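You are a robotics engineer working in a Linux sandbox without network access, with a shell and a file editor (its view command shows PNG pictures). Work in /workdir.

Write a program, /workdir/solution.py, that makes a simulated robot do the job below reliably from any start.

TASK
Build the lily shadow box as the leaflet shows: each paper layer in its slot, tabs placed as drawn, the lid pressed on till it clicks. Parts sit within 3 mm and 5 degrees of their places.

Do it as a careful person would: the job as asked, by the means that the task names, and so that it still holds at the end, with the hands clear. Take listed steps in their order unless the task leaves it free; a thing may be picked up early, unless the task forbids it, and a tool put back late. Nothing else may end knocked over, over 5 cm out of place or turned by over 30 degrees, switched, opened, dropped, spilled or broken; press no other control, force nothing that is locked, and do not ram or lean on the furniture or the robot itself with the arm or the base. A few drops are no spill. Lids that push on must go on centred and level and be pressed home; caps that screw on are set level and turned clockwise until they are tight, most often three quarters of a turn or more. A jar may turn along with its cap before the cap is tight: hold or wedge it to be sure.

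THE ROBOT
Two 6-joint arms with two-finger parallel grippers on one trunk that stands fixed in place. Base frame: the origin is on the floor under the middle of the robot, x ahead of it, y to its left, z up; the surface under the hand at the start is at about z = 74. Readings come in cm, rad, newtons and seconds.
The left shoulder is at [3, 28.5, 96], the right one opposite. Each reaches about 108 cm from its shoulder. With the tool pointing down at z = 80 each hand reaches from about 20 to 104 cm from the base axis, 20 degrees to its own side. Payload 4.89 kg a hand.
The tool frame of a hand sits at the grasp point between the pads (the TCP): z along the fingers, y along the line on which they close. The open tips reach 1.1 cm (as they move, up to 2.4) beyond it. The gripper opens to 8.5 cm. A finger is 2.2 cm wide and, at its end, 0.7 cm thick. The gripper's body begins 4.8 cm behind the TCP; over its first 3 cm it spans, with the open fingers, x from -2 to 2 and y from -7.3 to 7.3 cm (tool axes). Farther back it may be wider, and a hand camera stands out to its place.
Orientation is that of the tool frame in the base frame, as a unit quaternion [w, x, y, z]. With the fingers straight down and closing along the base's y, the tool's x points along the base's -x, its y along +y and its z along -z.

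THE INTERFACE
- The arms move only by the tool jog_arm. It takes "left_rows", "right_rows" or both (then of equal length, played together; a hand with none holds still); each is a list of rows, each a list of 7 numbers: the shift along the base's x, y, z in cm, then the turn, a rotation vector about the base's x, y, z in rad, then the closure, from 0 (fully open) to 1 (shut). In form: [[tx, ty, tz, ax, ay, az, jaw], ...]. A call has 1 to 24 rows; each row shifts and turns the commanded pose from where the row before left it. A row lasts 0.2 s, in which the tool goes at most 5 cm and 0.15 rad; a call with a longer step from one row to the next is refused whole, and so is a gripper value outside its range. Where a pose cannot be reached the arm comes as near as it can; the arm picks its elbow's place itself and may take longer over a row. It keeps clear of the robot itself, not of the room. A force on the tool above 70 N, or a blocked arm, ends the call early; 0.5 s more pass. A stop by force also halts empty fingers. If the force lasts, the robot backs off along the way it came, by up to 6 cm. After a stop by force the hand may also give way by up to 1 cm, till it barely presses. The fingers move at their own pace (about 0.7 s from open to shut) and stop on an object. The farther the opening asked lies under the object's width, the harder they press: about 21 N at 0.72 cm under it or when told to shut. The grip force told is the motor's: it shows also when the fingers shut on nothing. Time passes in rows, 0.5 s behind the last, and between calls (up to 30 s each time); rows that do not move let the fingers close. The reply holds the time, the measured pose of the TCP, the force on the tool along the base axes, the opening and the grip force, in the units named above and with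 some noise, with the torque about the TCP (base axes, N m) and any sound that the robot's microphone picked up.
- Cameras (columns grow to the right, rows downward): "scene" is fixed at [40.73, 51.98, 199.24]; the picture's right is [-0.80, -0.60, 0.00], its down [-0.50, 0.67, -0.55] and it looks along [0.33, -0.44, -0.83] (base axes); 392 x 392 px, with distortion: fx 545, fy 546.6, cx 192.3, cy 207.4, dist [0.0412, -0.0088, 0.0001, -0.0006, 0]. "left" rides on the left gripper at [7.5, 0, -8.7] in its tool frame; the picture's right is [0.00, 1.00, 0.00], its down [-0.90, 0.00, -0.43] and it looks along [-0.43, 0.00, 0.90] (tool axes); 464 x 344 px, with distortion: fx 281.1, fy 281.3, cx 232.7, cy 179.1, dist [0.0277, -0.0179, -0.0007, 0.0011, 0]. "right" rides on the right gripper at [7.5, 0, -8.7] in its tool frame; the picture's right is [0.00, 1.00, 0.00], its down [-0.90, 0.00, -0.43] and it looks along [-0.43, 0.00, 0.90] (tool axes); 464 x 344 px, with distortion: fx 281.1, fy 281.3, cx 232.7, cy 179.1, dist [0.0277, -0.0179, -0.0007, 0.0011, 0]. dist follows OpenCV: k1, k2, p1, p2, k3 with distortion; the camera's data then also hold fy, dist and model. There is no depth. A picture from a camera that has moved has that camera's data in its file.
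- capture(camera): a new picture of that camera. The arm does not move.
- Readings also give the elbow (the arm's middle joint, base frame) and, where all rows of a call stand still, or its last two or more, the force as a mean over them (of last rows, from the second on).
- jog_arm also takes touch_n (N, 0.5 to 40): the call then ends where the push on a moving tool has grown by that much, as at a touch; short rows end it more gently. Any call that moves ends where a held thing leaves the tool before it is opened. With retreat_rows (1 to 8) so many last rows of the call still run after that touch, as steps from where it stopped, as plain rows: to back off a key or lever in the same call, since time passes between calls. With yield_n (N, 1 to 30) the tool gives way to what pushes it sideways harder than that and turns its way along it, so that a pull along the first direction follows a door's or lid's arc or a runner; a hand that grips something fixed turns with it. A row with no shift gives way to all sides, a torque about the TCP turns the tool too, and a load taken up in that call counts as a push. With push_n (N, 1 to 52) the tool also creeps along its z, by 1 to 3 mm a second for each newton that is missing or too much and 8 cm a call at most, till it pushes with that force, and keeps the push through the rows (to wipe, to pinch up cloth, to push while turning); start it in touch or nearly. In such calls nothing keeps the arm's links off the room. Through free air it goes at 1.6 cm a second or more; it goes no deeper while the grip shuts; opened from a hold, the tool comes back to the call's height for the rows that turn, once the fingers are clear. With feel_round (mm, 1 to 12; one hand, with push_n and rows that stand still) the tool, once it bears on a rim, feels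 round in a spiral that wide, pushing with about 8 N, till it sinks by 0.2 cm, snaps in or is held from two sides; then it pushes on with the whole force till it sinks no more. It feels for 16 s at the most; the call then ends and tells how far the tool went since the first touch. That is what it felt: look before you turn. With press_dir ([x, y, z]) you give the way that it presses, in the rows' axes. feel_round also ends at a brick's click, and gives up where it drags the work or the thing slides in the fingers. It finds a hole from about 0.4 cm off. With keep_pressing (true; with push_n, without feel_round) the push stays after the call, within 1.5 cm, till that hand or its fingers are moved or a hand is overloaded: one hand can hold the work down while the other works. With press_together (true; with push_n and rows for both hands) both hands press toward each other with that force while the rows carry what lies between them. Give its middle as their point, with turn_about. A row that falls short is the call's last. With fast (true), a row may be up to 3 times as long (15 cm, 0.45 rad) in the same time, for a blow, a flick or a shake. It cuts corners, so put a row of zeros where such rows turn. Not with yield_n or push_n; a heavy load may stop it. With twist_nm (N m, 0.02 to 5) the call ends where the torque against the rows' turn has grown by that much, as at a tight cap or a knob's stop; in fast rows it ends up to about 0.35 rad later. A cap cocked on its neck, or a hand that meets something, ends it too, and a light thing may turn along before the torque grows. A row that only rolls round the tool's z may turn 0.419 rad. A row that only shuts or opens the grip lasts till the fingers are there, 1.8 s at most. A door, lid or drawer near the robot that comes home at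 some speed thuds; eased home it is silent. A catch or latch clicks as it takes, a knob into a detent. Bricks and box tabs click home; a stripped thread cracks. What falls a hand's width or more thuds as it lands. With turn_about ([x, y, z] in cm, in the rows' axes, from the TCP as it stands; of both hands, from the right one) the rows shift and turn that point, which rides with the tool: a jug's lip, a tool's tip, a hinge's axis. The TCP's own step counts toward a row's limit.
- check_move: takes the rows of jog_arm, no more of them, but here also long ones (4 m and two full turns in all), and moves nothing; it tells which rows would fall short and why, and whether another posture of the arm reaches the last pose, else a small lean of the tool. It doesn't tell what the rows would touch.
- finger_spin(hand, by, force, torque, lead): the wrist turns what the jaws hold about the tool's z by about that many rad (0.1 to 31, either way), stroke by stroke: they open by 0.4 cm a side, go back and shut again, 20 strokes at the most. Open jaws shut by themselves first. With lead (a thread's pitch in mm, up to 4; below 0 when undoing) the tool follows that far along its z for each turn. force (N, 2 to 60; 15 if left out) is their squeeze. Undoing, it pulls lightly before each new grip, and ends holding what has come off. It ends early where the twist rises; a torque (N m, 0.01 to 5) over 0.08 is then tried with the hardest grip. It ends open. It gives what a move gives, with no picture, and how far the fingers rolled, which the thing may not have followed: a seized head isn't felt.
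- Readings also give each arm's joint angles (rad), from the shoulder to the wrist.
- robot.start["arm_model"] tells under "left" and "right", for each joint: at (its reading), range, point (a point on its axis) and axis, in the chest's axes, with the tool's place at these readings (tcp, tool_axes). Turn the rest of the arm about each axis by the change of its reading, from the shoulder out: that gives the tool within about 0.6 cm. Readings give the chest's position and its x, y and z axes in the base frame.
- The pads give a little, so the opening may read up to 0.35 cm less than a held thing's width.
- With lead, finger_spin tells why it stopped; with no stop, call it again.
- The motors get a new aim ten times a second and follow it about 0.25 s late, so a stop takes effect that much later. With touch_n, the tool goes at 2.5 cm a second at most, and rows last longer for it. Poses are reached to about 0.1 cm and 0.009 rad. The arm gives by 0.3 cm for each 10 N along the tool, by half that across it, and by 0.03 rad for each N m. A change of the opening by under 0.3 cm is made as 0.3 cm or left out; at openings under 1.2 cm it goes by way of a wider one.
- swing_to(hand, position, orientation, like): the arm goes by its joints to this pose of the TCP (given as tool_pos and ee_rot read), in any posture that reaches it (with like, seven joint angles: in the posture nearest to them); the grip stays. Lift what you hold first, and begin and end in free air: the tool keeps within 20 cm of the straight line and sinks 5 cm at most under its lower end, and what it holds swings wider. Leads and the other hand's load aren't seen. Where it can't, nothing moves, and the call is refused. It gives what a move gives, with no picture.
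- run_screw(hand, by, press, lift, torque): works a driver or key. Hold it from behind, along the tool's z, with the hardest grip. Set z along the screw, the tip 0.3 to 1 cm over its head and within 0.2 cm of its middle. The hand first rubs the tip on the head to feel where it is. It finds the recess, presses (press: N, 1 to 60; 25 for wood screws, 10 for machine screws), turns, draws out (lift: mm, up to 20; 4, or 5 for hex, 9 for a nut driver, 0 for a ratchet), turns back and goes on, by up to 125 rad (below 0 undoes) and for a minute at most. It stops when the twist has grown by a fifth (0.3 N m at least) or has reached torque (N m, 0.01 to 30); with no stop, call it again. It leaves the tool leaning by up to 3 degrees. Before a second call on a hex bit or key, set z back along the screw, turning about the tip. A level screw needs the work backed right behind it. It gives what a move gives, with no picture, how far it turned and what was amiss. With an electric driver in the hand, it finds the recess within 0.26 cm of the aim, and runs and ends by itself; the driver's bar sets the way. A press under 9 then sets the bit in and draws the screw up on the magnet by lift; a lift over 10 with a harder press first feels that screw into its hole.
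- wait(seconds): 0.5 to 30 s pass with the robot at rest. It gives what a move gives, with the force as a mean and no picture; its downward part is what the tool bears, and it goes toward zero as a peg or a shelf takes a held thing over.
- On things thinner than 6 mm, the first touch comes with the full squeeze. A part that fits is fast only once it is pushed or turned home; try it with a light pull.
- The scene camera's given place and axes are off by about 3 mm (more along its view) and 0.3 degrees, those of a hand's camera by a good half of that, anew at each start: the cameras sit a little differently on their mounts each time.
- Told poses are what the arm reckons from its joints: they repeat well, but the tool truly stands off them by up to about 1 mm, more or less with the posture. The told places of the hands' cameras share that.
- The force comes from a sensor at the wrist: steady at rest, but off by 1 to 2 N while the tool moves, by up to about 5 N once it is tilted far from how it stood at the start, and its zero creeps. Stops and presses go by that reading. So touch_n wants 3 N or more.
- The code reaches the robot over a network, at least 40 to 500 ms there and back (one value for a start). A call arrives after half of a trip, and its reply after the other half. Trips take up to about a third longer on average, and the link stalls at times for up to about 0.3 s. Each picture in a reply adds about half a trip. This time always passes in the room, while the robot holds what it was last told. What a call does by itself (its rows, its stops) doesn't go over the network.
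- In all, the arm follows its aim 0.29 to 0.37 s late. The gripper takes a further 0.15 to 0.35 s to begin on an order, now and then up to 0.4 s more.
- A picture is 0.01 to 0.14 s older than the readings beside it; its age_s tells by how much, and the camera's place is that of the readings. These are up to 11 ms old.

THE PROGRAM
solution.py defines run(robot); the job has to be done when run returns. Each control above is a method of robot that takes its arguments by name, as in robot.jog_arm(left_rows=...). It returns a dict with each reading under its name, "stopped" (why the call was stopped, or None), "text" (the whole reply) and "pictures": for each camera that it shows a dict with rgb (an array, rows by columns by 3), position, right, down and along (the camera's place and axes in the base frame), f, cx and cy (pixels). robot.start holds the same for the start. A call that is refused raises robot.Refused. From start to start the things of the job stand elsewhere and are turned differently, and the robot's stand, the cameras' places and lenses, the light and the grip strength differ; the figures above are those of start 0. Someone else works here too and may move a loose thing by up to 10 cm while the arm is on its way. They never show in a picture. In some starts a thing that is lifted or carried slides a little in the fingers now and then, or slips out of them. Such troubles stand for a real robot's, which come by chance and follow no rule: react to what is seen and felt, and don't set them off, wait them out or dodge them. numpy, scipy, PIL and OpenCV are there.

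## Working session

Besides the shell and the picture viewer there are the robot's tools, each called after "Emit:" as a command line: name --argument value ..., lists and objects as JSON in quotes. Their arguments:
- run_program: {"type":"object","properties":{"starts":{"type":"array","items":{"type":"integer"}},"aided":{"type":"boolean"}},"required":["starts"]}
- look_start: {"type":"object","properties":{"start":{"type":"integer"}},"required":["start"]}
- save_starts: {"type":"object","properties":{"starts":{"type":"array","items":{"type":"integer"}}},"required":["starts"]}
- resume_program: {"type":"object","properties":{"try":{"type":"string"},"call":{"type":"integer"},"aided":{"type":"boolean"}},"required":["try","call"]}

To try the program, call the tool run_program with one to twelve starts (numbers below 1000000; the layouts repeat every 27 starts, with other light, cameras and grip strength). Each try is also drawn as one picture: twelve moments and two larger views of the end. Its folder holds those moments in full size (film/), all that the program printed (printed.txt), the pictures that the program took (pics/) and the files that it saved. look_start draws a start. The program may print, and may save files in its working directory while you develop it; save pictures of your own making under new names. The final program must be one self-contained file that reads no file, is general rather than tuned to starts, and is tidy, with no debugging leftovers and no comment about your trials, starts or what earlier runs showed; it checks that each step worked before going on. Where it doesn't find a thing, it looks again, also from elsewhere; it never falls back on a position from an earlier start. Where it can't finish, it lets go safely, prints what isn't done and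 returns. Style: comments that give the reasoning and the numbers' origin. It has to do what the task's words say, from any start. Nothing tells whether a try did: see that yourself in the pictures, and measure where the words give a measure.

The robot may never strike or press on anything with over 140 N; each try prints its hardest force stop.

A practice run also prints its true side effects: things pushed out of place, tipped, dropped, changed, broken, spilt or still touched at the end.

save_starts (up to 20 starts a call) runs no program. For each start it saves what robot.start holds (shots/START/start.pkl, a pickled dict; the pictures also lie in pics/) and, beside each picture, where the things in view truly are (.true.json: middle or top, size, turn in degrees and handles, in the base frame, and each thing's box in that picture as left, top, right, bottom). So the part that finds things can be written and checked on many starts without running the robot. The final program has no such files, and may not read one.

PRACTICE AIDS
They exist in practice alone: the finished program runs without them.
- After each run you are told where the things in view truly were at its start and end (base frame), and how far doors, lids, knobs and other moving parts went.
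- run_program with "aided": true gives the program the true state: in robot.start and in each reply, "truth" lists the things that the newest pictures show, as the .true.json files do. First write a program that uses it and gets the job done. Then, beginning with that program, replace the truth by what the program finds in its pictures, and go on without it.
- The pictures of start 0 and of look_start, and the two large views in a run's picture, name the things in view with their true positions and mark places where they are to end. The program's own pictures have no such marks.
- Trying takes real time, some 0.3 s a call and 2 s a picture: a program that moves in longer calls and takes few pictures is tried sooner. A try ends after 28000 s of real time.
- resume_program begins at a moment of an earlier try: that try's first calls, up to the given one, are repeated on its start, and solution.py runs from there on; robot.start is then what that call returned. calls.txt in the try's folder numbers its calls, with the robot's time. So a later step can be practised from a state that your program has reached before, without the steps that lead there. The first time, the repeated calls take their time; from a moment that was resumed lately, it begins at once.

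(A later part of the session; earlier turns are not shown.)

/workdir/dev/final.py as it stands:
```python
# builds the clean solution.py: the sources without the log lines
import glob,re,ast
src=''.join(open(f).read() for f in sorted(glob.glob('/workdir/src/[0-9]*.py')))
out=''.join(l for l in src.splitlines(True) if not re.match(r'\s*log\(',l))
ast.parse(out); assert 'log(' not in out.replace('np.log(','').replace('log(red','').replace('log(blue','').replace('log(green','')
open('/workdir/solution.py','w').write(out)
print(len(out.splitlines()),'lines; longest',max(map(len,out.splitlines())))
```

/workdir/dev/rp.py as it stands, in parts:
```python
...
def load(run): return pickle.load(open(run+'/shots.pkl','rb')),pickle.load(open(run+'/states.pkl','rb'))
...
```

```bash
cd /workdir; cat src/45_grips.py
```

```text
# ----------------------------------------------------------------------------------------------
# Ways to hold things. A grip is the tool's pose in the frame of the thing, the thickness between
# the pads, its drawback as a cost, and whether the part can be built in with it.
# ----------------------------------------------------------------------------------------------
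Grip = namedtuple("Grip", "T thickness drawback working", defaults=[False])
Pick = namedtuple("Pick", "cost hand grip")
PAD_HALF = 1.1
PLAY = 1.8              # the fingers come to a grip this much wider than its thickness
STEEPEST = 1.35         # a tool that leans more brings the wrist down to the table
AWKWARD = 9             # a pick that costs more needs a steep lean or several hand-overs
RIM_RISE = BOX_HEIGHT - BOX_FLOOR       # a layer this far above home has its foot level with the rim


def edge_grips(point, along, inward, depth, thickness, drawback, tilts=(0,), working=False):
    """Grips over an edge. The tool comes in along `inward`, leaning to both sides along the edge by
    the tilts, till a corner of its pads is `depth` past the point. The camera is on either side."""
    grips = []
    for tilt, sign in itertools.product(sorted({*tilts, *np.negative(tilts)}), (1, -1)):
        z = inward * np.cos(tilt) + along * np.sin(tilt)
        tip = point + (depth - PAD_HALF * abs(np.sin(tilt))) * inward
        T = frame(tip - tip_reach(thickness) * z, sign * along, z)
        grips.append(Grip(T, thickness, drawback + 3 * abs(tilt), working))
    return grips


def tab_grips(name, depth=1.3, drawback=0, tilts=(0,)):
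    """By the tab's faces, the tips 0.5 cm over the frame, 0.3 cm aside to clear the tab that went in
    before. First comes the one with the camera on the tab's side, which sees down the layer's edge."""
    along = np.sign(TABS[name]) * X
    grips = edge_grips((TABS[name] - 0.3) * X, along, -Y, depth, LAYER_THICK, drawback, tilts, working=True)
    return [grip._replace(drawback=grip.drawback + (grip.T[:3, 0] @ along < 0)) for grip in grips]


def layer_grips(name):
    """By the tab; else by the faces round the rim or, as it lies flat, across a bar of the frame or
    the tab, with the tips past the layer or on the table."""
    grips, bars = tab_grips(name, tilts=(0, 0.25)) + tab_grips(name, 0.8, 2), []
    middle, half = (LAYER_HEIGHT + TAB_HEIGHT) / 2 * Y, (LAYER_HALF, (LAYER_HEIGHT - TAB_HEIGHT) / 2)
    for a, b, n in sides(half, 0):
        for spot in np.linspace(a, b, 9)[1:-1] - middle:
            for depth, drawback in ((1.6, 2), (1.1, 4)):
                grips += edge_grips(spot, unit(b - a), -n, depth, LAYER_THICK, drawback, (0, 0.3, 0.6, 0.9))
            bars.append((spot - n * BAR / 2, unit(b - a)))
    body = skin(LAYERS[name].solids[:1], 0.2)
    for face, (depth, drawback, tilts) in itertools.product((Z, -Z), ((0.9, 2.5, (0, 0.3, 0.6)), (0.37, 3, (0, 0.25)))):
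        top = face * LAYER_THICK / 2
        for spot, along in bars:
            grips += edge_grips(spot + top, along, -face, depth, BAR, drawback, tilts)
        # On the tab, each lean comes as near to the frame as leaves the fingers 2.5 mm of room.
        rows = [edge_grips(top + (TABS[name], y, 0), Y, -face, depth, 2 * TAB_HALF, drawback, (0, 0.25, 0.5))
                for y in np.arange(-2, 1, 0.2)]
        grips += [next(g for g in alike if distance(reaching(g), g.T, body) > 0.25) for alike in zip(*rows)]
    return grips


def lid_grips():
    """By the handle from above; else by the handle in other ways, by a wall, or across the body."""
    top, (length, width) = HANDLE_TOP * Z, HANDLE_HALF
    grips = edge_grips(top, X, -Z, 1.9, 2 * width, 0, working=True)
    grips += edge_grips(top, X, -Z, 1.9, 2 * width, 2, (0.4, 0.8))
    for side in (Y, -Y):
        grips += edge_grips(top - 0.7 * Z + width * side, Z, -side, 1.6, 2 * length, 3, (0, 0.4))
    for a, b, n in sides(LID_HALF, 0):
        for spot in np.linspace(a, b, 7)[2:-2]:
            grips += edge_grips(spot - n * LID_WALL / 2, unit(b - a), Z, 1.7, LID_WALL, 2, (0, 0.45, 0.9))
            grips += edge_grips(spot + LID_HEIGHT / 2 * Z, unit(b - a), -n, 1.7, LID_HEIGHT, 3, (0, 0.45))
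    return grips


def box_grips():
    """On a long wall, across its band. Off the middle the box hangs askew, and a leaning tool, which
    adds reach, is nearer to other things."""
    thick = BAND_HALF[1] - BOX_INNER[1]
    return [grip._replace(drawback=abs(x) + 3 * grip.drawback) for x in (0, 3, -3) for sign in (1, -1)
            for grip in edge_grips(np.array([x, sign * (BOX_INNER[1] + thick / 2), np.mean(BAND_Z)]),
                                   X, -Z, 2.0, thick, 0, (0, 0.3, 0.6))]


def rack_grips():
    """On the ends of the rails, from the side so that the hand clears the layers."""
    thick = 2 * RAIL_HALF[1]
    return [grip._replace(drawback=abs(place - 1.5)) for place in range(4) for x in (6, -6)
            for grip in edge_grips(np.array([x, in_rack(place)[1, 3], RAIL_TOP]), X, -Z, 1.15, thick, 0, [0.9])
            if grip.T[0, 2] * x < 0 < grip.T[2, 0]]


class Part(Body):
    """A layer or the lid, with its poses in the finished box and the grips that its shape leaves room for."""

    def __init__(self, name, shape, T, homes, grips):
        super().__init__(shape, T, ON_TABLE)
        self.name, self.homes = name, homes
        self.grips = [grip for grip in grips if distance(reaching(grip), grip.T, shape.points) > 0]

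    def __str__(self):
        return self.name + " layer" * (self.name in TABS)


def reaching(grip):
    """The space that a gripper sweeps as it comes to a grip and shuts, in its tool frame there."""
    solids = gripper_solids(grip.thickness + PLAY)
    solids[0, 0, 1], solids[1, 1, 1] = grip.thickness / 2 + 0.1, -grip.thickness / 2 - 0.1
    solids[:, 0, 2] -= 6
    return solids


def distances(solids, T, points):
    """How far the points are from cuboids given in the frame T: below 0 inside, 3 cm at the most."""
    low, high = np.moveaxis(np.asarray(solids, np.float32), 1, 0)
    points, out = apply(inverse(T), points).astype(np.float32), np.full(len(points), 3.0)
    near = ((points > low.min(axis=0) - 3) & (points < high.max(axis=0) + 3)).all(axis=1)
    beyond = [np.maximum(low[:, k, None] - points[near, k], points[near, k] - high[:, k, None]) for k in range(3)]
    out[near] = np.max(beyond, axis=0).min(axis=0, initial=3)
    return out


def distance(solids, T, points):
    return distances(solids, T, points).min(initial=3)


def clearance(solids, T, points, floor=TABLE_Z):
    """Least distance from cuboids given in the frame T to the points and to the table's level."""
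    lowest = (np.asarray(solids) * T[2, :3]).min(axis=1).sum(axis=1).min() + T[2, 3]
    return min(distance(solids, T, points), lowest - floor)


def arm_clearance(hand, solids, T, points, floor=TABLE_Z):
    """The same for a gripper with its wrist."""
    joints = posture(hand, T).joints
    wrist = min(np.linalg.norm(points - joints[:, None], axis=2).min(), joints[:, 2].min() - floor)
    return min(clearance(solids, T, points, floor), wrist - WRIST_RADIUS)


@functools.cache
def gripper_skin(width):
    return skin(gripper_solids(width), 1.0)


def can_follow(first, second):
    """Whether a second hand can take its grip on a part while the first has one. Both must come
    from above, so they can't face each other."""
    return (first.T[:3, 2] @ second.T[:3, 2] > np.cos(2.1) and gap(first.T, second.T)[0] > 5
            and distance(reaching(second), second.T, apply(first.T, gripper_skin(first.thickness + PLAY))) > 1.5)


def detour(part, hand, grip, works):
    """The cost of the hand-overs, none, one or more, that lead from a grip to one that works."""
    if works(hand, grip):
        return 0
    other = next(name for name in SIDE if name != hand)
    return 3 if any(works(other, g) and can_follow(grip, g) for g in part.grips) else 7


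def plan_pick(part, hands, works, points, failed=()):
    """The cheapest way to pick up a part as it lies, keeping off the points and, if it can be, away
    from the tool poses that failed. works(hand, grip) tells whether no hand-over has to follow."""
    options, best = [], Pick(np.inf, None, None)
    poses = part.T @ np.array([grip.T for grip in part.grips])
    floor = min(TABLE_Z, part.points[:, 2].min())       # it may dip over the table's edge, or lie on the floor
    for hand in hands:
        spares = np.min([spare_reach(hand, T) for T in (poses, backed(poses, 6), shifted(poses, 3 * Z))], axis=0)
        for grip, T, spare in zip(part.grips, poses, spares):
            if spare > 0.5 and lean(T) < STEEPEST:
                again = sum(gap(T, old)[0] < 2.5 and gap(T, old)[1] < 0.4 for old in failed)
                cost = grip.drawback + 2 * lean(T) + 10 * max(lean(T) - 1, 0) + 0.4 * max(6 - spare, 0) + 5 * again
                options.append(Pick(cost - 0.02 * SIDE[hand] * T[1, 3], hand, grip))
    for cost, hand, grip in sorted(options, key=lambda option: option.cost):
        T, solids = part.T @ grip.T, reaching(grip)
        if cost < best.cost and clearance(solids, T, points, floor) > -0.4:
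            # The tips may just touch what the part lies on; all the rest needs room, also on its way down.
            # Failing that, a brush will do: the hand feels its way, and the layers have play.
            solids[:2, 1, 2] -= 0.6
            room = min(arm_clearance(hand, solids, U, points, floor)
                       for U in [T, *(raised(hand, shifted(backed(T, 6), rise * Z)) for rise in (2, 5, 9, 14))])
            cost += 5 * max(1.2 - room, 0) + 10 * (room < 0.1) + detour(part, hand, grip, works)
            if room > -0.3 and cost < best.cost:
                best = Pick(cost, hand, grip)
    return best


def plan_press(part, way, hands, points):
    """The hand and tool pose with which shut finger tips can press on a lying part and draw it the
    way, or None. They slip a little, so they start well inside its rim, if they can at its front."""
    low, high = part.shape.solids[0]
    inner = all_of((-0.27, 0, 0.27), (-0.27, 0, 0.27), [np.copysign(0.5, part.T[2, 2])])
    solids = gripper_solids(0)
    solids[:2, 1, 2] -= 1
    for spot in sorted(apply(part.T, (low + high) / 2 + (high - low) * inner), key=lambda spot: -spot @ way):
        nearer_first = sorted(hands, key=lambda hand: -SIDE[hand] * spot[1])
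        for tilt, hand, sign in itertools.product((0, 0.35, 0.7), nearer_first, (1, -1)):
            away = -toward_shoulder(hand, spot)
            z = away * np.sin(tilt) - Z * np.cos(tilt)
            T = frame(spot + 0.7 * np.sin(tilt) * (Z + away) - tip_reach(0) * z, sign * np.cross(Z, away), z)
            poses = [shifted(T, by) for by in (way, 4 * Z, 0 * Z, way / 3, way / 1.5)]
            if (spare_reach(hand, poses).min() > 1 and distance(solids, T, part.points) > 0
                    and all(arm_clearance(hand, solids, U, points) > 0.5 for U in poses)):
                return hand, T
    return None


def plan_rake(part, hands, works, points, table, limit, tried):
    """How to draw a lying part to where picking it up costs less than the limit or, with no limit,
    at least into the open and nearer: (hand, tool pose, the tool's way), or None."""
    lying, middle, options = part.T, part.middle, []
    for length, angle in itertools.product((4, 8, 12, 16), np.arange(16) * np.pi / 8):
        ahead = np.array([np.cos(angle), np.sin(angle), 0])
        goal = middle + length * ahead
        if (abs(lying[2, 2]) > 0.7 and over_table(goal + 3 * ahead - 1.5 * X, table)
                and goal[0] < max(WORK_DEPTH - 4, middle[0] + 0.1)):
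            rub = max((distances(part.shape.pieces, shifted(lying, s * ahead + 0.1 * Z), points) < 0).sum()
                      for s in np.arange(2, length + 1, 2))
            free = min(np.hypot(*(points - goal)[:, :2].T).min(), 14)
            spare = max(posture(hand, frame(goal, X, -Z)).spare for hand in hands)
            again = sum(unit(old) @ ahead > 0.9 for old in tried)
            options.append((0.2 * length + 0.3 * rub - 0.5 * free + 0.5 * max(8 - spare, 0) + 5 * again, length, ahead))
    best = (np.inf, None)
    for cost, length, ahead in sorted(options, key=lambda option: option[0]):
        way = (length + 2) * ahead
        press = cost + AWKWARD < best[0] and plan_press(part, way, hands, points)
        if press:
            part.place(shifted(lying, length * ahead))
            pick = plan_pick(part, hands, works, points).cost
            part.place(lying)
            if pick <= limit and cost + min(pick, 25) < best[0]:
                best = (cost + min(pick, 25), (*press, way))
    return best[1]


def foot_of(part):
    """The middle of a part's lowest edge."""
    return part.points[part.points[:, 2] < part.points[:, 2].min() + 0.3].mean(axis=0)


def straightened(layer):
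    """The pose of a leaning layer when it is swung upright about its foot."""
    normal = layer.T[:3, 2]
    return pose(foot_of(layer), np.cross(normal, unit(normal * (1, 1, 0)))) @ shifted(layer.T, -foot_of(layer))


def plan_lift(hand, part, grip, points):
    """The first move with a part that was just gripped: out of a slot, from under something or, by a
    swing about its lowest edge, out of another layer's window. It rubs little on the points, and the
    rise after it hooks none."""
    start, solids = part.T @ grip.T, gripper_solids(grip.thickness)
    top = start[2, 3] + max(points[:, 2].max() - part.points[:, 2].min(), 6)
    points = points[np.linalg.norm(points[:, :2] - part.middle[:2], axis=1) < 18]
    foot = foot_of(part)
    axis = unit(np.cross(part.middle - foot, Z) + 1e-6 * X)
    ways = [Z, *part.T[:3, :3].T, *-part.T[:3, :3].T, -start[:3, 2]]
    ways += [unit([np.cos(a), np.sin(a), rise]) for a in np.arange(8) * np.pi / 4 for rise in (0.25, 1)]

    def gaps(T):
        return np.minimum(distances(part.shape.pieces, T @ inverse(grip.T), points), distances(solids, T, points))

    def rub(a, b, stride, margin):
        return stride * sum((np.maximum(margin - gaps(T), 0) ** 2).sum() for T in line(hand, a, b, stride, stride / 8))

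    def moved(move):
        return pose(foot + move[:3], move[3:]) @ shifted(start, -foot)

    def better(best, move):
        cost = 0.1 * np.linalg.norm(move[:3] - 2.5 * Z) + np.linalg.norm(move[3:])
        if cost < best[0] and move[2] > 0.2 and spare_reach(hand, moved(move)) > 0.3:
            cost += rub(moved(move), raised(hand, moved(move), top), 0.6, 0.7)
            if cost < best[0]:
                cost += 30 * rub(start, moved(move), 0.35, touching)
                return min(best, (cost, move), key=lambda option: option[0])
        return best

    # The fits are off by a few millimetres, so what seems to touch the part already may seem to pass through it.
    touching = np.where(np.minimum(gaps(start), distances(part.shape.solids, part.T, points)) < 0.3, -1, 0.05)
    best, rng = (np.inf, np.append(2.5 * Z, 0 * Z)), np.random.default_rng(0)
    for swing, length, way in itertools.product((0, 0.25, 0.5), (2.5, 5, 1, 8), [way for way in ways if way[2] > 0.2]):
        best = better(best, np.append(length * way, swing * axis))
    for stride in np.geomspace(1, 0.3, 200):
        if best[0] > 2:
            best = better(best, best[1] + stride * rng.normal(0, (1, 1, 1, 0.1, 0.1, 0.1)))
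    log('  lift cost %.1f'%best[0],best[1])
    return moved(best[1])


def plan_hand_over(giver, works, points, table):
    """Where to hold out the giver's load, and the other hand's grip on it. The two tools form a V
    over the back of the work place, with each wrist on its own side."""
    part, held, taker = giver.load, giver.grip, giver.other
    turns = np.tile(np.eye(4), (3000, 1, 1))
    turns[:, :3, :3] = Rotation.from_quat(np.random.default_rng(0).normal(size=(len(turns), 4))).as_matrix()
    places = np.concatenate([shifted(turns @ pose(-part.shape.middle), (table[0] + x, 0, 101)) for x in (13, 20)])

    def cost(arm, poses):
        spare, roll, joints = posture(arm.name, poses)
        able = (spare > 2) & (np.abs(roll) < 2.7) & (lean(poses) < 1.15) & (arm.side * joints[:, 0, 1] > 12)
        return np.where(able, 2 * lean(poses) ** 2 + 0.3 * np.maximum(6 - spare, 0) - 0.1 * poses[:, 0, 3], np.inf)

    costs = cost(giver, places @ held.T)
    places, costs = places[np.isfinite(costs)], costs[np.isfinite(costs)]
    grips = [g for g in part.grips if g.drawback < 4 and g.thickness != BAR and can_follow(held, g)]
    options = []
    for grip in grips:
        total = costs + np.maximum(*(cost(taker, backed(places @ grip.T, by)) for by in (0, 12)))
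        total += grip.drawback + 2 * detour(part, taker.name, grip, works)
        options += [(total[k], places[k], grip) for k in np.argsort(total)[:5] if np.isfinite(total[k])]
    for _, T, grip in sorted(options, key=lambda option: option[0]):
        if all(arm_clearance(arm.name, reaching(g), T @ g.T, points) > 2 for arm, g in ((giver, held), (taker, grip))):
            return T, grip
    raise Lost
```

```bash
cd /workdir; cat src/50_plan.py; python - <<'E'
import pickle,glob
s=pickle.load(open(sorted(glob.glob('shots/*/start.pkl'))[0],'rb'))
for j in s['arm_model']['left']['joints'] if 'joints' in s['arm_model']['left'] else s['arm_model']['left']:
    print(j)
E
ls runs | tail -30; diff -r old/src_c src | head -150
```

```text
# ----------------------------------------------------------------------------------------------
# Room on the table. A place is (x, y, yaw).
# ----------------------------------------------------------------------------------------------
def on_table(places):
    x, y, yaw = np.moveaxis(np.asarray(places, float), -1, 0)
    c, s, o = np.cos(yaw), np.sin(yaw), np.zeros_like(yaw)
    return np.moveaxis(np.array([[c, -s, o, x], [s, c, o, y], [o, o, o + 1, o + TABLE_Z], [o, o, o, o + 1]]),
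                       (0, 1), (-2, -1))


def place_of(T):
    return np.array([T[0, 3], T[1, 3], yaw_of(T)])


def extent(half, yaw):
    """Half the length and width of a rectangle that is turned by yaw."""
    c, s = np.abs(np.cos(yaw)), np.abs(np.sin(yaw))
    return half[0] * c + half[1] * s, half[0] * s + half[1] * c


def apart(places, half, other, other_half):
    """Gap between rectangles, along the axis that parts them best; below 0 where they overlap."""
    dx, dy, turn = np.moveaxis(places - other, -1, 0)
    gaps = []
    for yaw, own, far in ((places[..., 2], half, other_half), (other[2], other_half, half)):
        offsets = dx * np.cos(yaw) + dy * np.sin(yaw), dy * np.cos(yaw) - dx * np.sin(yaw)
        gaps += [np.abs(d) - a - b for d, a, b in zip(offsets, own, extent(far, turn))]
    return np.max(gaps, axis=0)


def room(places, half, obstacles, table):
    """Least gap of a footprint to the obstacles ([(place, half)]) and to the table's front and side edges."""
    (front, right, left), (hx, hy) = table, extent(half, places[..., 2])
    edges = [places[..., 0] - hx - front, places[..., 1] - hy - right, left - places[..., 1] - hy]
    return np.min(edges + [apart(places, half, *obstacle) for obstacle in obstacles], axis=0)


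def leg(a, b, count):
    """Places from a (left out) to b."""
    return a[..., None, :] + (b - a)[..., None, :] * np.linspace(0, 1, count + 1)[1:, None]


def fine_path(*places):
    """Places through the given ones, no more than 0.8 cm and 0.05 rad apart."""
    legs = [leg(a, b, int(max(np.hypot(*(b - a)[:2]) / 0.8, abs(b - a)[2] / 0.05)) + 1)
            for a, b in zip(places, places[1:])]
    return np.concatenate([[places[0]], *legs])


def out_of_rack(name, T, slant):
    """The tool's way with the layer at T out of the rack, in the rack's frame. The reach shrinks with
    height, so past the rail the way may slant to the front, by half the gap between the layers at most."""
    grip = T @ tab_grips(name)[0].T
    return [grip, shifted(grip, (0, 0, 2.2)), shifted(grip, (0, -slant * RACK_PITCH / 2, LAYER_HEIGHT + 1.5))]


def plan_slide(hands, grips, path, points):
    """The hand and grip that can follow the path farthest, and for how many of its places."""
    options = []
    for hand, grip in itertools.product(hands, grips):
        poses = on_table(path) @ grip.T
        spare, roll, _ = posture(hand, poses)
        able = (spare > 0.7) & (np.abs(np.unwrap(roll)) < ROLL_LIMIT)
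        count = np.append(able, False).argmin()
        if count > 1 and spare_reach(hand, backed(poses[0], 6)) > 0 and grip.T[2, 0] > -0.01:   # camera on top
            options.append((-count, grip.drawback - min(spare[:count].min(), 4), hand, grip))
    for count, _, hand, grip in sorted(options, key=lambda option: option[:2]):
        poses, solids = on_table(path[:-count]) @ grip.T, reaching(grip)[2:]
        if min(arm_clearance(hand, solids, T, points) for T in [*poses[::4], poses[-1]]) > 0.6:
            return hand, grip, -count
    raise Trouble("no hand can get hold of the box or a rack")


def plan_drag(start, reach, obstacles, table):
    """The shortest straight way for a rack to a place where reach(places) is ample."""
    goals = start + all_of(np.arange(-20, 0.1, 1), np.arange(-10, 10.1, 1), (-0.2, 0, 0.2))
    gaps = room(leg(start, goals, 8), RACK_HALF, obstacles, table)
    able = (reach(goals) > 2) & (gaps.min(axis=1) > min(1, room(start, RACK_HALF, obstacles, table) - 0.1))
    cost = np.linalg.norm((goals - start) * (1, 1, 30), axis=1) + 2 * np.maximum(2.5 - gaps, 0).mean(axis=1)
    if not able.any():
        raise Trouble("there is no room to pull the rack within reach")
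    return fine_path(start, goals[able][cost[able].argmin()])


def plan_box(start, reach, obstacles, table):
    """A way for the box, if there is one, to a place where reach(places) is ample. That is as far from
    the table's edge as may be, and square to the robot: there the layers' tight fit across the box
    rests on joints that stand still while they go in."""
    skews = np.radians([-30, -15, 0, 15, 30])
    goals = all_of(table[0] + np.arange(7, 26), np.arange(-26, 27, 2), [*(skews - np.pi / 2), *(skews + np.pi / 2)])
    goals[:, 2] = start[2] + wrap(goals[:, 2] - start[2])
    spare, gaps = reach(goals), room(goals, BAND_HALF, obstacles, table)
    worth = (np.minimum(spare, 3) + np.minimum(gaps, 4) + 0.2 * goals[:, 0] - 5 * np.abs(np.cos(goals[:, 2]))
             - np.linalg.norm((goals - start) * (0.05, 0.05, 0.5), axis=1))
    worth[(spare < 2) | (gaps < 1.5)] = -np.inf
    # The leaflet stands behind, so the box never swings farther back than it stood.
    back = max(start[0] + extent(BAND_HALF, start[2])[0] + 0.2, WORK_DEPTH)
    least = min(0.8, room(start, BAND_HALF, obstacles, table) - 0.1)
    for goal in goals[np.argsort(-worth)[:min(np.isfinite(worth).sum(), 40)]]:
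        vias = all_of(np.linspace(start[0], goal[0], 5), (start[1] + goal[1]) / 2 + np.arange(-14, 15, 2),
                      np.linspace(start[2], goal[2], 5))
        paths = np.concatenate([leg(start, vias, 12), leg(vias, goal, 12)], axis=1)
        gaps = room(paths, BAND_HALF, obstacles, table)
        able = (gaps > least).all(axis=1) & (paths[..., 0] + extent(BAND_HALF, paths[..., 2])[0] < back).all(axis=1)
        length = sum(np.linalg.norm((vias - end) * (1, 1, 8), axis=1) for end in (start, goal))
        cost = 0.1 * length + (np.maximum(3 - gaps, 0) ** 2).mean(axis=1)
        if able.any():
            return fine_path(start, vias[able][cost[able].argmin()], goal)
    return None


def plan_set_down(hand, grip, start, half, standing, zones, table):
    """Places for a part that the hand holds, the best first: free ones, away from the zones and the
    table's edges, and with nothing standing in the way there."""
    goals = all_of(table[0] + np.arange(6, 29, 2), np.arange(-54, 55, 2), np.radians(np.arange(0, 360, 30)))
    goals[:, 2] = start[2] + wrap(goals[:, 2] - start[2])
    gaps = room(goals, half, standing + zones, table)
    spare = spare_reach(hand, on_table(goals) @ shifted(grip, 3 * Z))
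    blocked = room(leg(start, goals, 10), half, standing, (0, -99, 99)).min(axis=1) < 1.5
    cost = np.linalg.norm((goals - start) * (1, 1, 3), axis=1) + 20 * blocked
    cost += 10 * np.maximum(5 - gaps, 0) + 5 * np.maximum(4 - spare, 0) + 1e3 * ((gaps < 1.5) | (spare < 0.5))
    return goals[np.argsort(cost)[:400]]


at
range
point
axis
slides
tcp
tool_axes
033_start2
033_start22
033_start26
033_start3
033_start4
034_start150
034_start151
034_start152
034_start153
034_start154
034_start155
034_start156
034_start157
034_start158
035_start152
035_start153
035_start155
036_start1000
036_start1001
036_start1002
036_start1003
036_start1004
036_start1005
036_start1006
036_start1007
036_start1008
036_start1009
036_start1010
036_start1011
037_start1000
diff -r old/src_c/30_vision.py src/30_vision.py
148a149,150
>         if below_table(self.T):
>             return last
199a202,205
> 
> 
> def below_table(T):
>     return T[2, 3] < TABLE_Z - 8
diff -r old/src_c/40_arm.py src/40_arm.py
78a79,87
> def past_table(hand, start, goal):
>     """The stages of a way from the floor to the table's top, or back; none for other ways. They lie
>     so near to the robot that a layer in the hand passes the table's edge."""
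>     if below_table(start) == below_table(goal):
>         return []
>     stages = [frame((38, 14 * SIDE[hand], z), -X, -Z) for z in (30, 106)]
>     return stages if below_table(start) else stages[::-1]
> 
> 
151c160,161
<             poses += line(self.name, poses[-1], goal, shift, turn)
---
>             for stage in [*past_table(self.name, poses[-1], goal), goal]:
>                 poses += line(self.name, poses[-1], stage, shift, turn)
diff -r old/src_c/45_grips.py src/45_grips.py
130c130
<     wrist = min(np.linalg.norm(points - joints[:, None], axis=2).min(), joints[:, 2].min() - TABLE_Z)
---
>     wrist = min(np.linalg.norm(points - joints[:, None], axis=2).min(), joints[:, 2].min() - floor)
159c159
<     floor = min(TABLE_Z, part.points[:, 2].min())       # it may dip over the table's edge
---
>     floor = min(TABLE_Z, part.points[:, 2].min())       # it may dip over the table's edge, or lie on the floor
diff -r old/src_c/60_job.py src/60_job.py
204a205,224
>     def find_on_floor(self, layer):
>         """Whether the layer is to be seen on the floor in front of the table, where it can only lie flat."""
>         views, bodies = [], []
>         for arm in self.free_arms().values():
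>             for eye, target in (((26, 26, 58), (46, 26, 0)), ((28, 6, 58), (46, 2, 0))):
>                 arm.move(looking(arm.name, np.multiply(eye, (1, arm.side, 1)), np.multiply(target, (1, arm.side, 1))))
>                 views.append(arm.look())
>             arm.park()
>         for facing in FACINGS:
>             floor = pose((46, 0, LAYER_THICK / 2)) @ facing
>             for score, T in search(layer.shape, views, floor, (32, 55), np.radians(np.arange(0, 360, 6)), count=4):
>                 body = Body(layer.shape, T, ON_TABLE, T @ pose(layer.shape.middle))
>                 fit(views, [body])
>                 log('     floor %.2f sup %.2f seen %.0f'%(score,body.support,body.seen),self.off(layer,body.T),'yaw %.0f'%np.degrees(yaw_of(body.T)))
>                 bodies.append((score + body.support, body))
>         _, body = max(bodies, key=lambda option: option[0])
>         if body.support > FOUND:
>             layer.place(body.T)
>         return body.support > FOUND
> 
218a239,240
>             if not found and part is self.layer and self.find_on_floor(part):
>                 return
344a367,368
>             elif below_table(part.T):
>                 raise Trouble(f"the {part} lies on the floor, out of reach")
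```

```bash
cd /workdir; mkdir -p old/src_floor; cp src/* old/src_floor/; cp old/src_c/* src/; python dev/final.py; wc solution.py; cat dev/lg.sh; cat dev/hook.py | head -80; ls runs | awk -F_ '{print $1}' | uniq -c | tr '\n' ' '
```

```text
2109 lines; longest 120
  2109  14032 108504 solution.py
# lg.sh run [lines]: the log without the routine lines
grep -v "cand\|  find \|in slot\|sight\|off \[" /workdir/runs/$1/log.txt | cut -c1-170 | tail -${2:-40}
# ---- development hooks (not part of the final program) ----
import pickle,sys,traceback,os
np.set_printoptions(precision=2, suppress=True, linewidth=200)
SPY=None
LOG=open("log.txt","w") if os.getcwd()!="/workdir" else None
def log(*a): print("%3d"%SPY.n,*a,flush=True,file=LOG)
class Spy:
    def __init__(s,r): s.r=r; s.start=r.start; s.Refused=r.Refused; s.shots=[]; s.last=r.start; s.truth=r.start.get('truth'); s.n=0; s.known={}; s.states=[]
    def __getattr__(s,k):
        f=getattr(s.r,k)
        def g(**a):
            r=f(**a); s.n+=1
            if k=='capture':
                s.truth=r.get('truth')
                fr=sys._getframe(2); tag=fr.f_code.co_name+'<'+fr.f_back.f_code.co_name
                s.shots.append(dict(r['pictures'][a['camera']],cam=a['camera'],tag=tag,call=s.n,truth=r.get('truth'),read={k:v for k,v in s.last.items() if k not in('pictures','text','arm_model','truth')}))
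                for t in s.truth or []:
                    n=t['name']
                    if 'rack' in n: n='rack '+('left' if t['centre'][1]>-3 else 'right')
                    o=s.known.get(n)
                    if o and (np.linalg.norm(np.subtract(o['centre'],t['centre']))>1 or abs(o['tilt']-t['tilt'])>5) and not(n.endswith('layer') and t['tilt']<4) and t['centre'][2]<89.5: log('      TRUTH',n,o['centre'],'->',t['centre'],t['yaw'],t['tilt'])
                    s.known[n]=t
            elif k!='check_move':
                s.last=r
                if r['stopped'] and 'as much as was asked' not in r['stopped']: log('   [stopped: %s]'%r['stopped'][:110])
                for l in r['text'].split('\n'):
                    if not l.startswith('stopped') and any(w in l for w in ('out of reach','sound','heard','clear of','click','thud','short')): log('   [%s]'%l[:200])
            return r
        return g
    def save(s): pickle.dump(s.shots,open('shots.pkl','wb')); pickle.dump(s.states,open('states.pkl','wb'))
def trueT(t):
    c=np.array(t['centre']); T=pose(c,np.radians(t['yaw'])*Z)
    if 'layer' in t['name']: return T@pose((0,0,6.8))@UPRIGHT
    return T@pose((0,0,-t['size'][2]/2))
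def _nm(self,b): return 'shadow box' if b is self.box else 'shadow box lid' if b is self.lid else 'rack '+b.hand
def _err(self,b):
    t=SPY.known.get(_nm(self,b))
    if not t: return ''
    d=place_of(b.T)-place_of(trueT(t)); d[2]=np.degrees(wrap(2*d[2])/2); return 'err %s'%d
def _off(self,p,T):
    t=SPY.known.get('shadow box lid' if p is self.lid else p.name.split()[0]+' paper layer')
    if not t: return ''
    tilt=np.degrees(np.arccos(np.clip(T[2,2 if p is self.lid else 1],-1,1)))
    return 'ERR %s tilt %.0f/%.0f'%(apply(T,p.shape.middle)-t['centre'],tilt,t['tilt'])
Job.nm=_nm; Job.err=_err; Job.off=_off
def _state(job):
    return dict(call=SPY.n,shots=len(SPY.shots),box=job.box.T,lid=job.lid.T,table=job.table,built=list(job.built),closed=job.closed,layer=job.layer and (job.layer.name,job.layer.T),
                racks=[(r.T,dict(r.layers),r.pulled.copy()) for r in job.racks],cams={n:(a.camera.mount.T,a.camera.table_tint,a.closure) for n,a in job.arms.items()})
def _keep(name):
    f=getattr(Job,name)
    def g(self,*a,**k):
        SPY.states.append((name,_state(self))); return f(self,*a,**k)
    setattr(Job,name,g)
for _n in ('find_fallen','pick_up','build_in','close_lid'): _keep(_n)
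_run=run
def run(robot):
    global SPY
    SPY=Spy(robot)
    try: _run(SPY)
    except Exception: traceback.print_exc(file=sys.stdout)
    finally: SPY.save()
      1 002       1 004       1 005       1 006       1 007       1 008       1 009      12 010       1 011       1 012      12 013       1 014       1 015       1 016       6 017       8 018       8 019       8 020       8 021       8 022       1 023       1 024       1 025       8 026       8 027       1 028      10 029       6 030       1 031       1 032       8 033       9 034       3 035      12 036       1 037 
```

```bash
cd /workdir; for r in $(ls runs | grep -E '^0(1[5-9]|2[0-9]|3[0-6])_'); do f=runs/$r/log.txt; [ -f $f ] || f=$(ls runs/$r/*/log.txt 2>/dev/null | head -1); [ -n "$f" ] && [ -f "$f" ] && grep -q LOST $f && { echo "== $r $(grep -m1 ' table' $f | cut -c1-60)"; grep -A40 LOST $f | grep -E "LOST|  fallen" | cut -c1-100 | awk '/LOST/{print; n=0; next} {n++; if(n==2) print}'; }; done 2>/dev/null | head -150
```

```text
== 017_start19  11 table (np.float64(58.5), np.float64(-66.5), np.float64(6
515 LOST lid [68.68 50.02 94.61]
541   fallen lid 1.92 sup 1.00 [68.93 50.08 76.99] ERR [ 0.13 -0.02  0.09] tilt 0/0
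== 017_start2  11 table (np.float64(58.5), np.float64(-62.5), np.float64(6
257 LOST green layer [85.98 36.64 91.53]
283   fallen green layer 1.30 sup 0.89 [86.88 35.5  81.73] ERR [ 0.18 -0.1   0.13] tilt 2/3
== 017_start25  11 table (np.float64(63.5), np.float64(-63.0), np.float64(6
217 LOST lid [ 69.42 -13.94  82.83]
243   fallen lid 1.90 sup 1.00 [ 69.33 -13.98  77.01] ERR [-0.07 -0.08  0.11] tilt 0/0
== 018_start1  11 table (np.float64(58.5), np.float64(-67.0), np.float64(6
 24 LOST lid [69.2   7.02 97.  ]
 51   fallen lid 1.81 sup 0.99 [69.27  7.09 76.88] ERR [-0.13 -0.01 -0.02] tilt 0/0
188 LOST teal [ 83.52  24.53 103.07]
214   fallen teal 1.37 sup 0.94 [82.95 23.23 81.67] ERR [0.05 0.03 0.07] tilt 3/2
258 LOST pink [ 77.94 -20.45 105.88]
284   fallen pink 0.81 sup 0.41 [ 80.14 -24.44  82.  ] ERR [ 0.94  0.46 -0.3 ] tilt 7/7
413 LOST green [ 72.83  11.36 105.33]
439   fallen green 1.66 sup 0.93 [65.43 17.64 75.6 ] ERR [-0.07  0.04  0.1 ] tilt 78/78
537 LOST lid [84.06 35.   96.91]
563   fallen lid 1.72 sup 1.00 [87.74 39.49 76.96] ERR [0.04 0.09 0.06] tilt 0/0
== 018_start10  11 table (np.float64(58.5), np.float64(-65.5), np.float64(6
 25 LOST lid [ 66.88 -13.05  82.6 ]
 51   fallen lid 1.93 sup 1.00 [ 67.13 -13.29  76.99] ERR [-0.07 -0.19  0.09] tilt 0/0
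 62 LOST lid [ 66.51 -22.04  82.33]
 88   fallen lid 1.90 sup 0.99 [ 66.57 -21.76  77.  ] ERR [-0.13 -0.16  0.1 ] tilt 0/0
137 LOST cream [ 70.57  -2.24 105.25]
163   fallen cream 1.42 sup 0.96 [59.93 -4.99 74.31] ERR [-0.07 -0.19  0.11] tilt 89/90
351 LOST teal [ 83.17  15.44 105.24]
377   fallen teal 1.51 sup 0.97 [105.37  14.22  74.15] ERR [ 0.17 -0.18 -0.05] tilt 90/90
== 018_start4  11 table (np.float64(58.5), np.float64(-67.0), np.float64(6
 23 LOST lid [73.07 -4.13 82.53]
 49   fallen lid 1.85 sup 0.99 [73.02 -4.08 77.02] ERR [-0.18 -0.08  0.12] tilt 0/0
150 LOST blue [80.49 25.94 95.49]
176   fallen blue 1.53 sup 0.93 [80.73 26.72 81.74] ERR [-0.07 -0.08  0.14] tilt 3/4
220 LOST teal [91.66 27.27 93.25]
246   fallen teal 0.43 sup 0.34 [87.51 22.32 81.78] ERR [-0.79 -3.88  0.58] tilt 153/21
== 018_start5  11 table (np.float64(58.5), np.float64(-65.5), np.float64(5
 75 LOST cream [ 69.89 -38.18  98.06]
101   fallen cream 0.90 sup 0.48 [ 72.18 -14.83  77.48] ERR [ 1.98 19.77 -4.82] tilt 90/7
== 018_start6  11 table (np.float64(58.5), np.float64(-65.5), np.float64(6
207 LOST red [ 72.42   6.21 105.31]
233   fallen red 1.23 sup 0.89 [81.17  7.08 79.25] ERR [ 0.07 -0.02 -0.05] tilt 138/138
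349 LOST green [74.41 -1.48 98.76]
390 LOST black [ 73.19 -21.42 104.83]
416   fallen black 1.69 sup 0.96 [ 77.68 -15.9   77.35] ERR [-0.02  0.1  -0.05] tilt 94/94
480 LOST lid [71.99 -2.34 97.61]
506   fallen lid 1.65 sup 0.94 [74.78 -2.29 89.28] ERR [-0.12  0.01  0.08] tilt 19/19
== 018_start8  11 table (np.float64(58.5), np.float64(-65.0), np.float64(6
105 LOST blue [ 76.87  24.7  105.33]
131   fallen blue 1.67 sup 0.89 [75.49 25.69 77.97] ERR [-0.11 -0.01  0.07] tilt 62/63
194 LOST teal [ 89.22  36.18 105.33]
220   fallen teal 0.65 sup 0.53 [85.54 36.15 80.89] ERR [-0.16  0.15 -0.31] tilt 91/21
== 018_start9  11 table (np.float64(58.5), np.float64(-63.0), np.float64(6
 74 LOST cream [ 67.26   3.44 105.19]
100   fallen cream 1.46 sup 0.91 [62.07 -6.07 74.33] ERR [-0.03  0.03  0.13] tilt 90/90
207 LOST cream [ 75.19  -1.65 105.09]
235   fallen cream 1.43 sup 0.92 [93.26  8.78 74.7 ] ERR [ 0.06 -0.02  0.1 ] tilt 94/93
== 019_start0  11 table (np.float64(59.0), np.float64(-66.0), np.float64(6
 25 LOST lid [ 68.37 -12.91  84.53]
 51   fallen lid 2.29 sup 0.99 [ 68.64 -13.41  76.99] ERR [ 0.04 -0.01  0.09] tilt 0/0
144 LOST blue [ 71.     6.39 100.65]
171   fallen blue 1.81 sup 0.93 [71.08  7.17 81.75] ERR [0.08 0.07 0.15] tilt 2/2
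218 LOST teal [ 82.3    9.52 102.88]
244   fallen teal 1.57 sup 0.93 [82.57  8.2  81.56] ERR [ 0.07  0.1  -0.04] tilt 3/3
285 LOST pink [ 85.89 -34.61  91.53]
311   fallen pink 1.57 sup 0.87 [ 84.48 -38.44  81.82] ERR [ 0.08 -0.04  0.22] tilt 3/3
321 LOST pink [ 85.47 -33.94  92.71]
347   fallen pink 1.49 sup 0.85 [ 84.36 -38.42  81.83] ERR [ 0.06 -0.02  0.23] tilt 5/4
391 LOST red [ 63.76   3.07 100.67]
418   fallen red 0.00 sup 0.40 [93.51  1.4  98.75] ERR [28.41 -6.   98.55] tilt 179/90
== 019_start10  11 table (np.float64(58.5), np.float64(-66.0), np.float64(6
 21 LOST lid [67.28 -4.03 82.84]
 47   fallen lid 2.34 sup 1.00 [67.4  -4.02 76.97] ERR [-0.1  -0.22  0.07] tilt 0/0
217 LOST teal [ 88.82  22.64 100.62]
243   fallen teal 1.13 sup 0.83 [86.23 21.55 81.15] ERR [ 0.03 -0.15 -0.05] tilt 22/22
310 LOST pink [ 87.28 -37.83 102.87]
336   fallen pink 1.64 sup 0.85 [ 84.69 -41.42  82.36] ERR [-0.11 -0.12  0.06] tilt 6/6
349 LOST pink [ 86.78 -38.47 101.83]
375   fallen pink 1.66 sup 0.84 [ 84.81 -41.34  82.38] ERR [-0.19 -0.14  0.08] tilt 6/6
419 LOST red [ 72.49  19.4  100.61]
445   fallen red 1.64 sup 0.86 [72.77 23.26 82.23] ERR [ 0.07 -0.14 -0.07] tilt 6/6
488 LOST yellow [ 89.   -45.23 102.84]
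514   fallen yellow 1.55 sup 0.93 [ 89.41 -44.53  81.69] ERR [-0.09 -0.13  0.09] tilt 4/3
523 LOST yellow [ 88.35 -45.11  92.44]
549   fallen yellow 1.47 sup 0.89 [ 89.32 -44.56  81.68] ERR [-0.08 -0.06  0.08] tilt 4/4
561 LOST yellow [ 86.51 -43.41  93.99]
587   fallen yellow 1.65 sup 0.81 [ 83.03 -39.39  76.54] ERR [-0.07 -0.19  0.14] tilt 89/90
650 LOST green [ 84.76  23.   102.86]
676   fallen green 1.63 sup 0.91 [84.37 21.58 81.65] ERR [ 0.07 -0.12  0.05] tilt 3/3
== 019_start12  11 table (np.float64(63.5), np.float64(-67.5), np.float64(6
 25 LOST lid [73.02 -4.54 94.66]
 51   fallen lid 2.35 sup 1.00 [72.35 -4.89 77.06] ERR [-0.25  0.01  0.16] tilt 0/0
118 LOST cream [ 73.21 -25.83 104.62]
144   fallen cream 1.55 sup 0.91 [ 66.38 -23.59  74.71] ERR [ 1.68 -0.29  0.31] tilt 84/97
== 019_start13  11 table (np.float64(58.5), np.float64(-67.0), np.float64(6
 25 LOST lid [ 72.43 -14.01  82.28]
 51   fallen lid 2.36 sup 1.00 [ 72.36 -13.87  77.  ] ERR [-0.04 -0.07  0.1 ] tilt 0/0
132 LOST blue [ 71.96  29.93 104.4 ]
158   fallen blue 1.60 sup 0.85 [72.46 30.55 81.59] ERR [ 0.06  0.05 -0.01] tilt 2/2
205 LOST teal [ 75.67   8.92 105.82]
231   fallen teal 1.82 sup 0.86 [77.75 16.25 75.69] ERR [ 0.15  0.05 -0.01] tilt 77/77
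496 LOST lid [ 79.   -12.69  96.2 ]
523   fallen lid 2.17 sup 0.99 [ 79.06 -10.64  76.96] ERR [ 0.06 -0.04  0.06] tilt 0/0
== 019_start14  11 table (np.float64(58.5), np.float64(-67.0), np.float64(6
 74 LOST cream [ 76.06 -27.99 102.94]
100   fallen cream 1.46 sup 0.89 [ 74.12 -24.86  82.43] ERR [-0.08 -0.06  0.13] tilt 7/7
143 LOST blue [ 74.11   6.62 105.31]
== 019_start15  11 table (np.float64(58.5), np.float64(-66.0), np.float64(6
 22 LOST lid [69.76 -7.03 96.28]
 48   fallen lid 2.37 sup 1.00 [69.5  -3.24 77.09] ERR [-0.2  -0.04  0.19] tilt 0/0
107 LOST cream [ 67.34 -26.23  91.57]
133   fallen cream 1.54 sup 0.83 [ 67.97 -22.74  81.71] ERR [-0.13  0.06  0.11] tilt 4/3
335 LOST green [75.84 18.54 98.02]
361   fallen green 1.62 sup 0.93 [75.91 17.11 81.66] ERR [-0.09 -0.09  0.06] tilt 3/3
404 LOST black [ 71.3  -10.67 105.81]
431   fallen black 1.61 sup 0.95 [ 70.16 -23.34  81.38] ERR [-0.14 -0.04 -0.02] tilt 90/90
== 019_start4  11 table (np.float64(58.5), np.float64(-67.0), np.float64(6
 23 LOST lid [73.18 -4.17 82.96]
 49   fallen lid 2.36 sup 1.00 [73.07 -4.11 77.07] ERR [-0.13 -0.11  0.17] tilt 0/0
115 LOST cream [ 66.44 -24.98 105.21]
141   fallen cream 1.75 sup 0.91 [ 69.3  -19.61  81.65] ERR [-0.1  -0.01  0.05] tilt 7/7
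222 LOST blue [ 79.33  23.69 105.13]
248   fallen blue 2.04 sup 0.92 [81.61 24.08 77.81] ERR [-0.09 -0.02  0.11] tilt 65/66
361 LOST teal [ 89.69  26.85 104.5 ]
387   fallen teal 1.90 sup 0.90 [93.86 25.37 75.82] ERR [ 0.06 -0.03  0.02] tilt 104/104
399 LOST teal [94.81 28.15 91.62]
425   fallen teal 1.83 sup 0.88 [91.43 22.14 76.42] ERR [-0.07 -0.06  0.12] tilt 92/92
488 LOST pink [ 75.89 -21.11  97.98]
514   fallen pink 1.53 sup 0.90 [ 76.41 -25.53  82.35] ERR [-0.09  0.07  0.05] tilt 7/7
527 LOST pink [ 75.37 -22.05 102.25]
553   fallen pink 1.52 sup 0.93 [ 76.23 -25.34  82.35] ERR [-0.07  0.06  0.05] tilt 7/8
== 019_start9  11 table (np.float64(58.5), np.float64(-63.0), np.float64(6
 24 LOST lid [67.4  20.29 82.65]
 50   fallen lid 2.34 sup 1.00 [67.5  20.47 76.89] ERR [-0.1   0.17 -0.01] tilt 0/0
112 LOST cream [ 68.79  -9.33 104.7 ]
138   fallen cream 1.68 sup 0.94 [61.66 -5.97 74.28] ERR [-0.04  0.03  0.08] tilt 90/90
291 LOST teal [90.86 26.12 91.5 ]
317   fallen teal 1.64 sup 0.94 [90.59 24.77 81.65] ERR [-0.01 -0.03  0.05] tilt 4/3
362 LOST pink [ 82.95 -15.96 100.62]
389   fallen pink 1.64 sup 0.86 [ 80.69 -19.77  82.14] ERR [-0.01 -0.07 -0.16] tilt 6/6
434 LOST red [71.03 23.3  95.37]
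460   fallen red 1.63 sup 0.82 [71.36 27.16 82.25] ERR [-0.04 -0.04  0.05] tilt 6/6
637 LOST lid [72.4  49.04 96.82]
663   fallen lid 2.25 sup 1.00 [72.28 48.07 76.99] ERR [-0.02 -0.03  0.09] tilt 0/0
== 020_start12  11 table (np.float64(63.5), np.float64(-68.0), np.float64(6
106 LOST blue [ 77.22  23.45 100.67]
132   fallen blue 1.63 sup 0.92 [77.23 24.26 81.7 ] ERR [-0.07 -0.04  0.1 ] tilt 2/2
177 LOST teal [ 86.18  19.33 105.17]
203   fallen teal 1.27 sup 0.83 [83.56 18.6  81.17] ERR [-0.04 -0.1  -0.03] tilt 19/20
341 LOST pink [ 85.22 -22.86  97.98]
```

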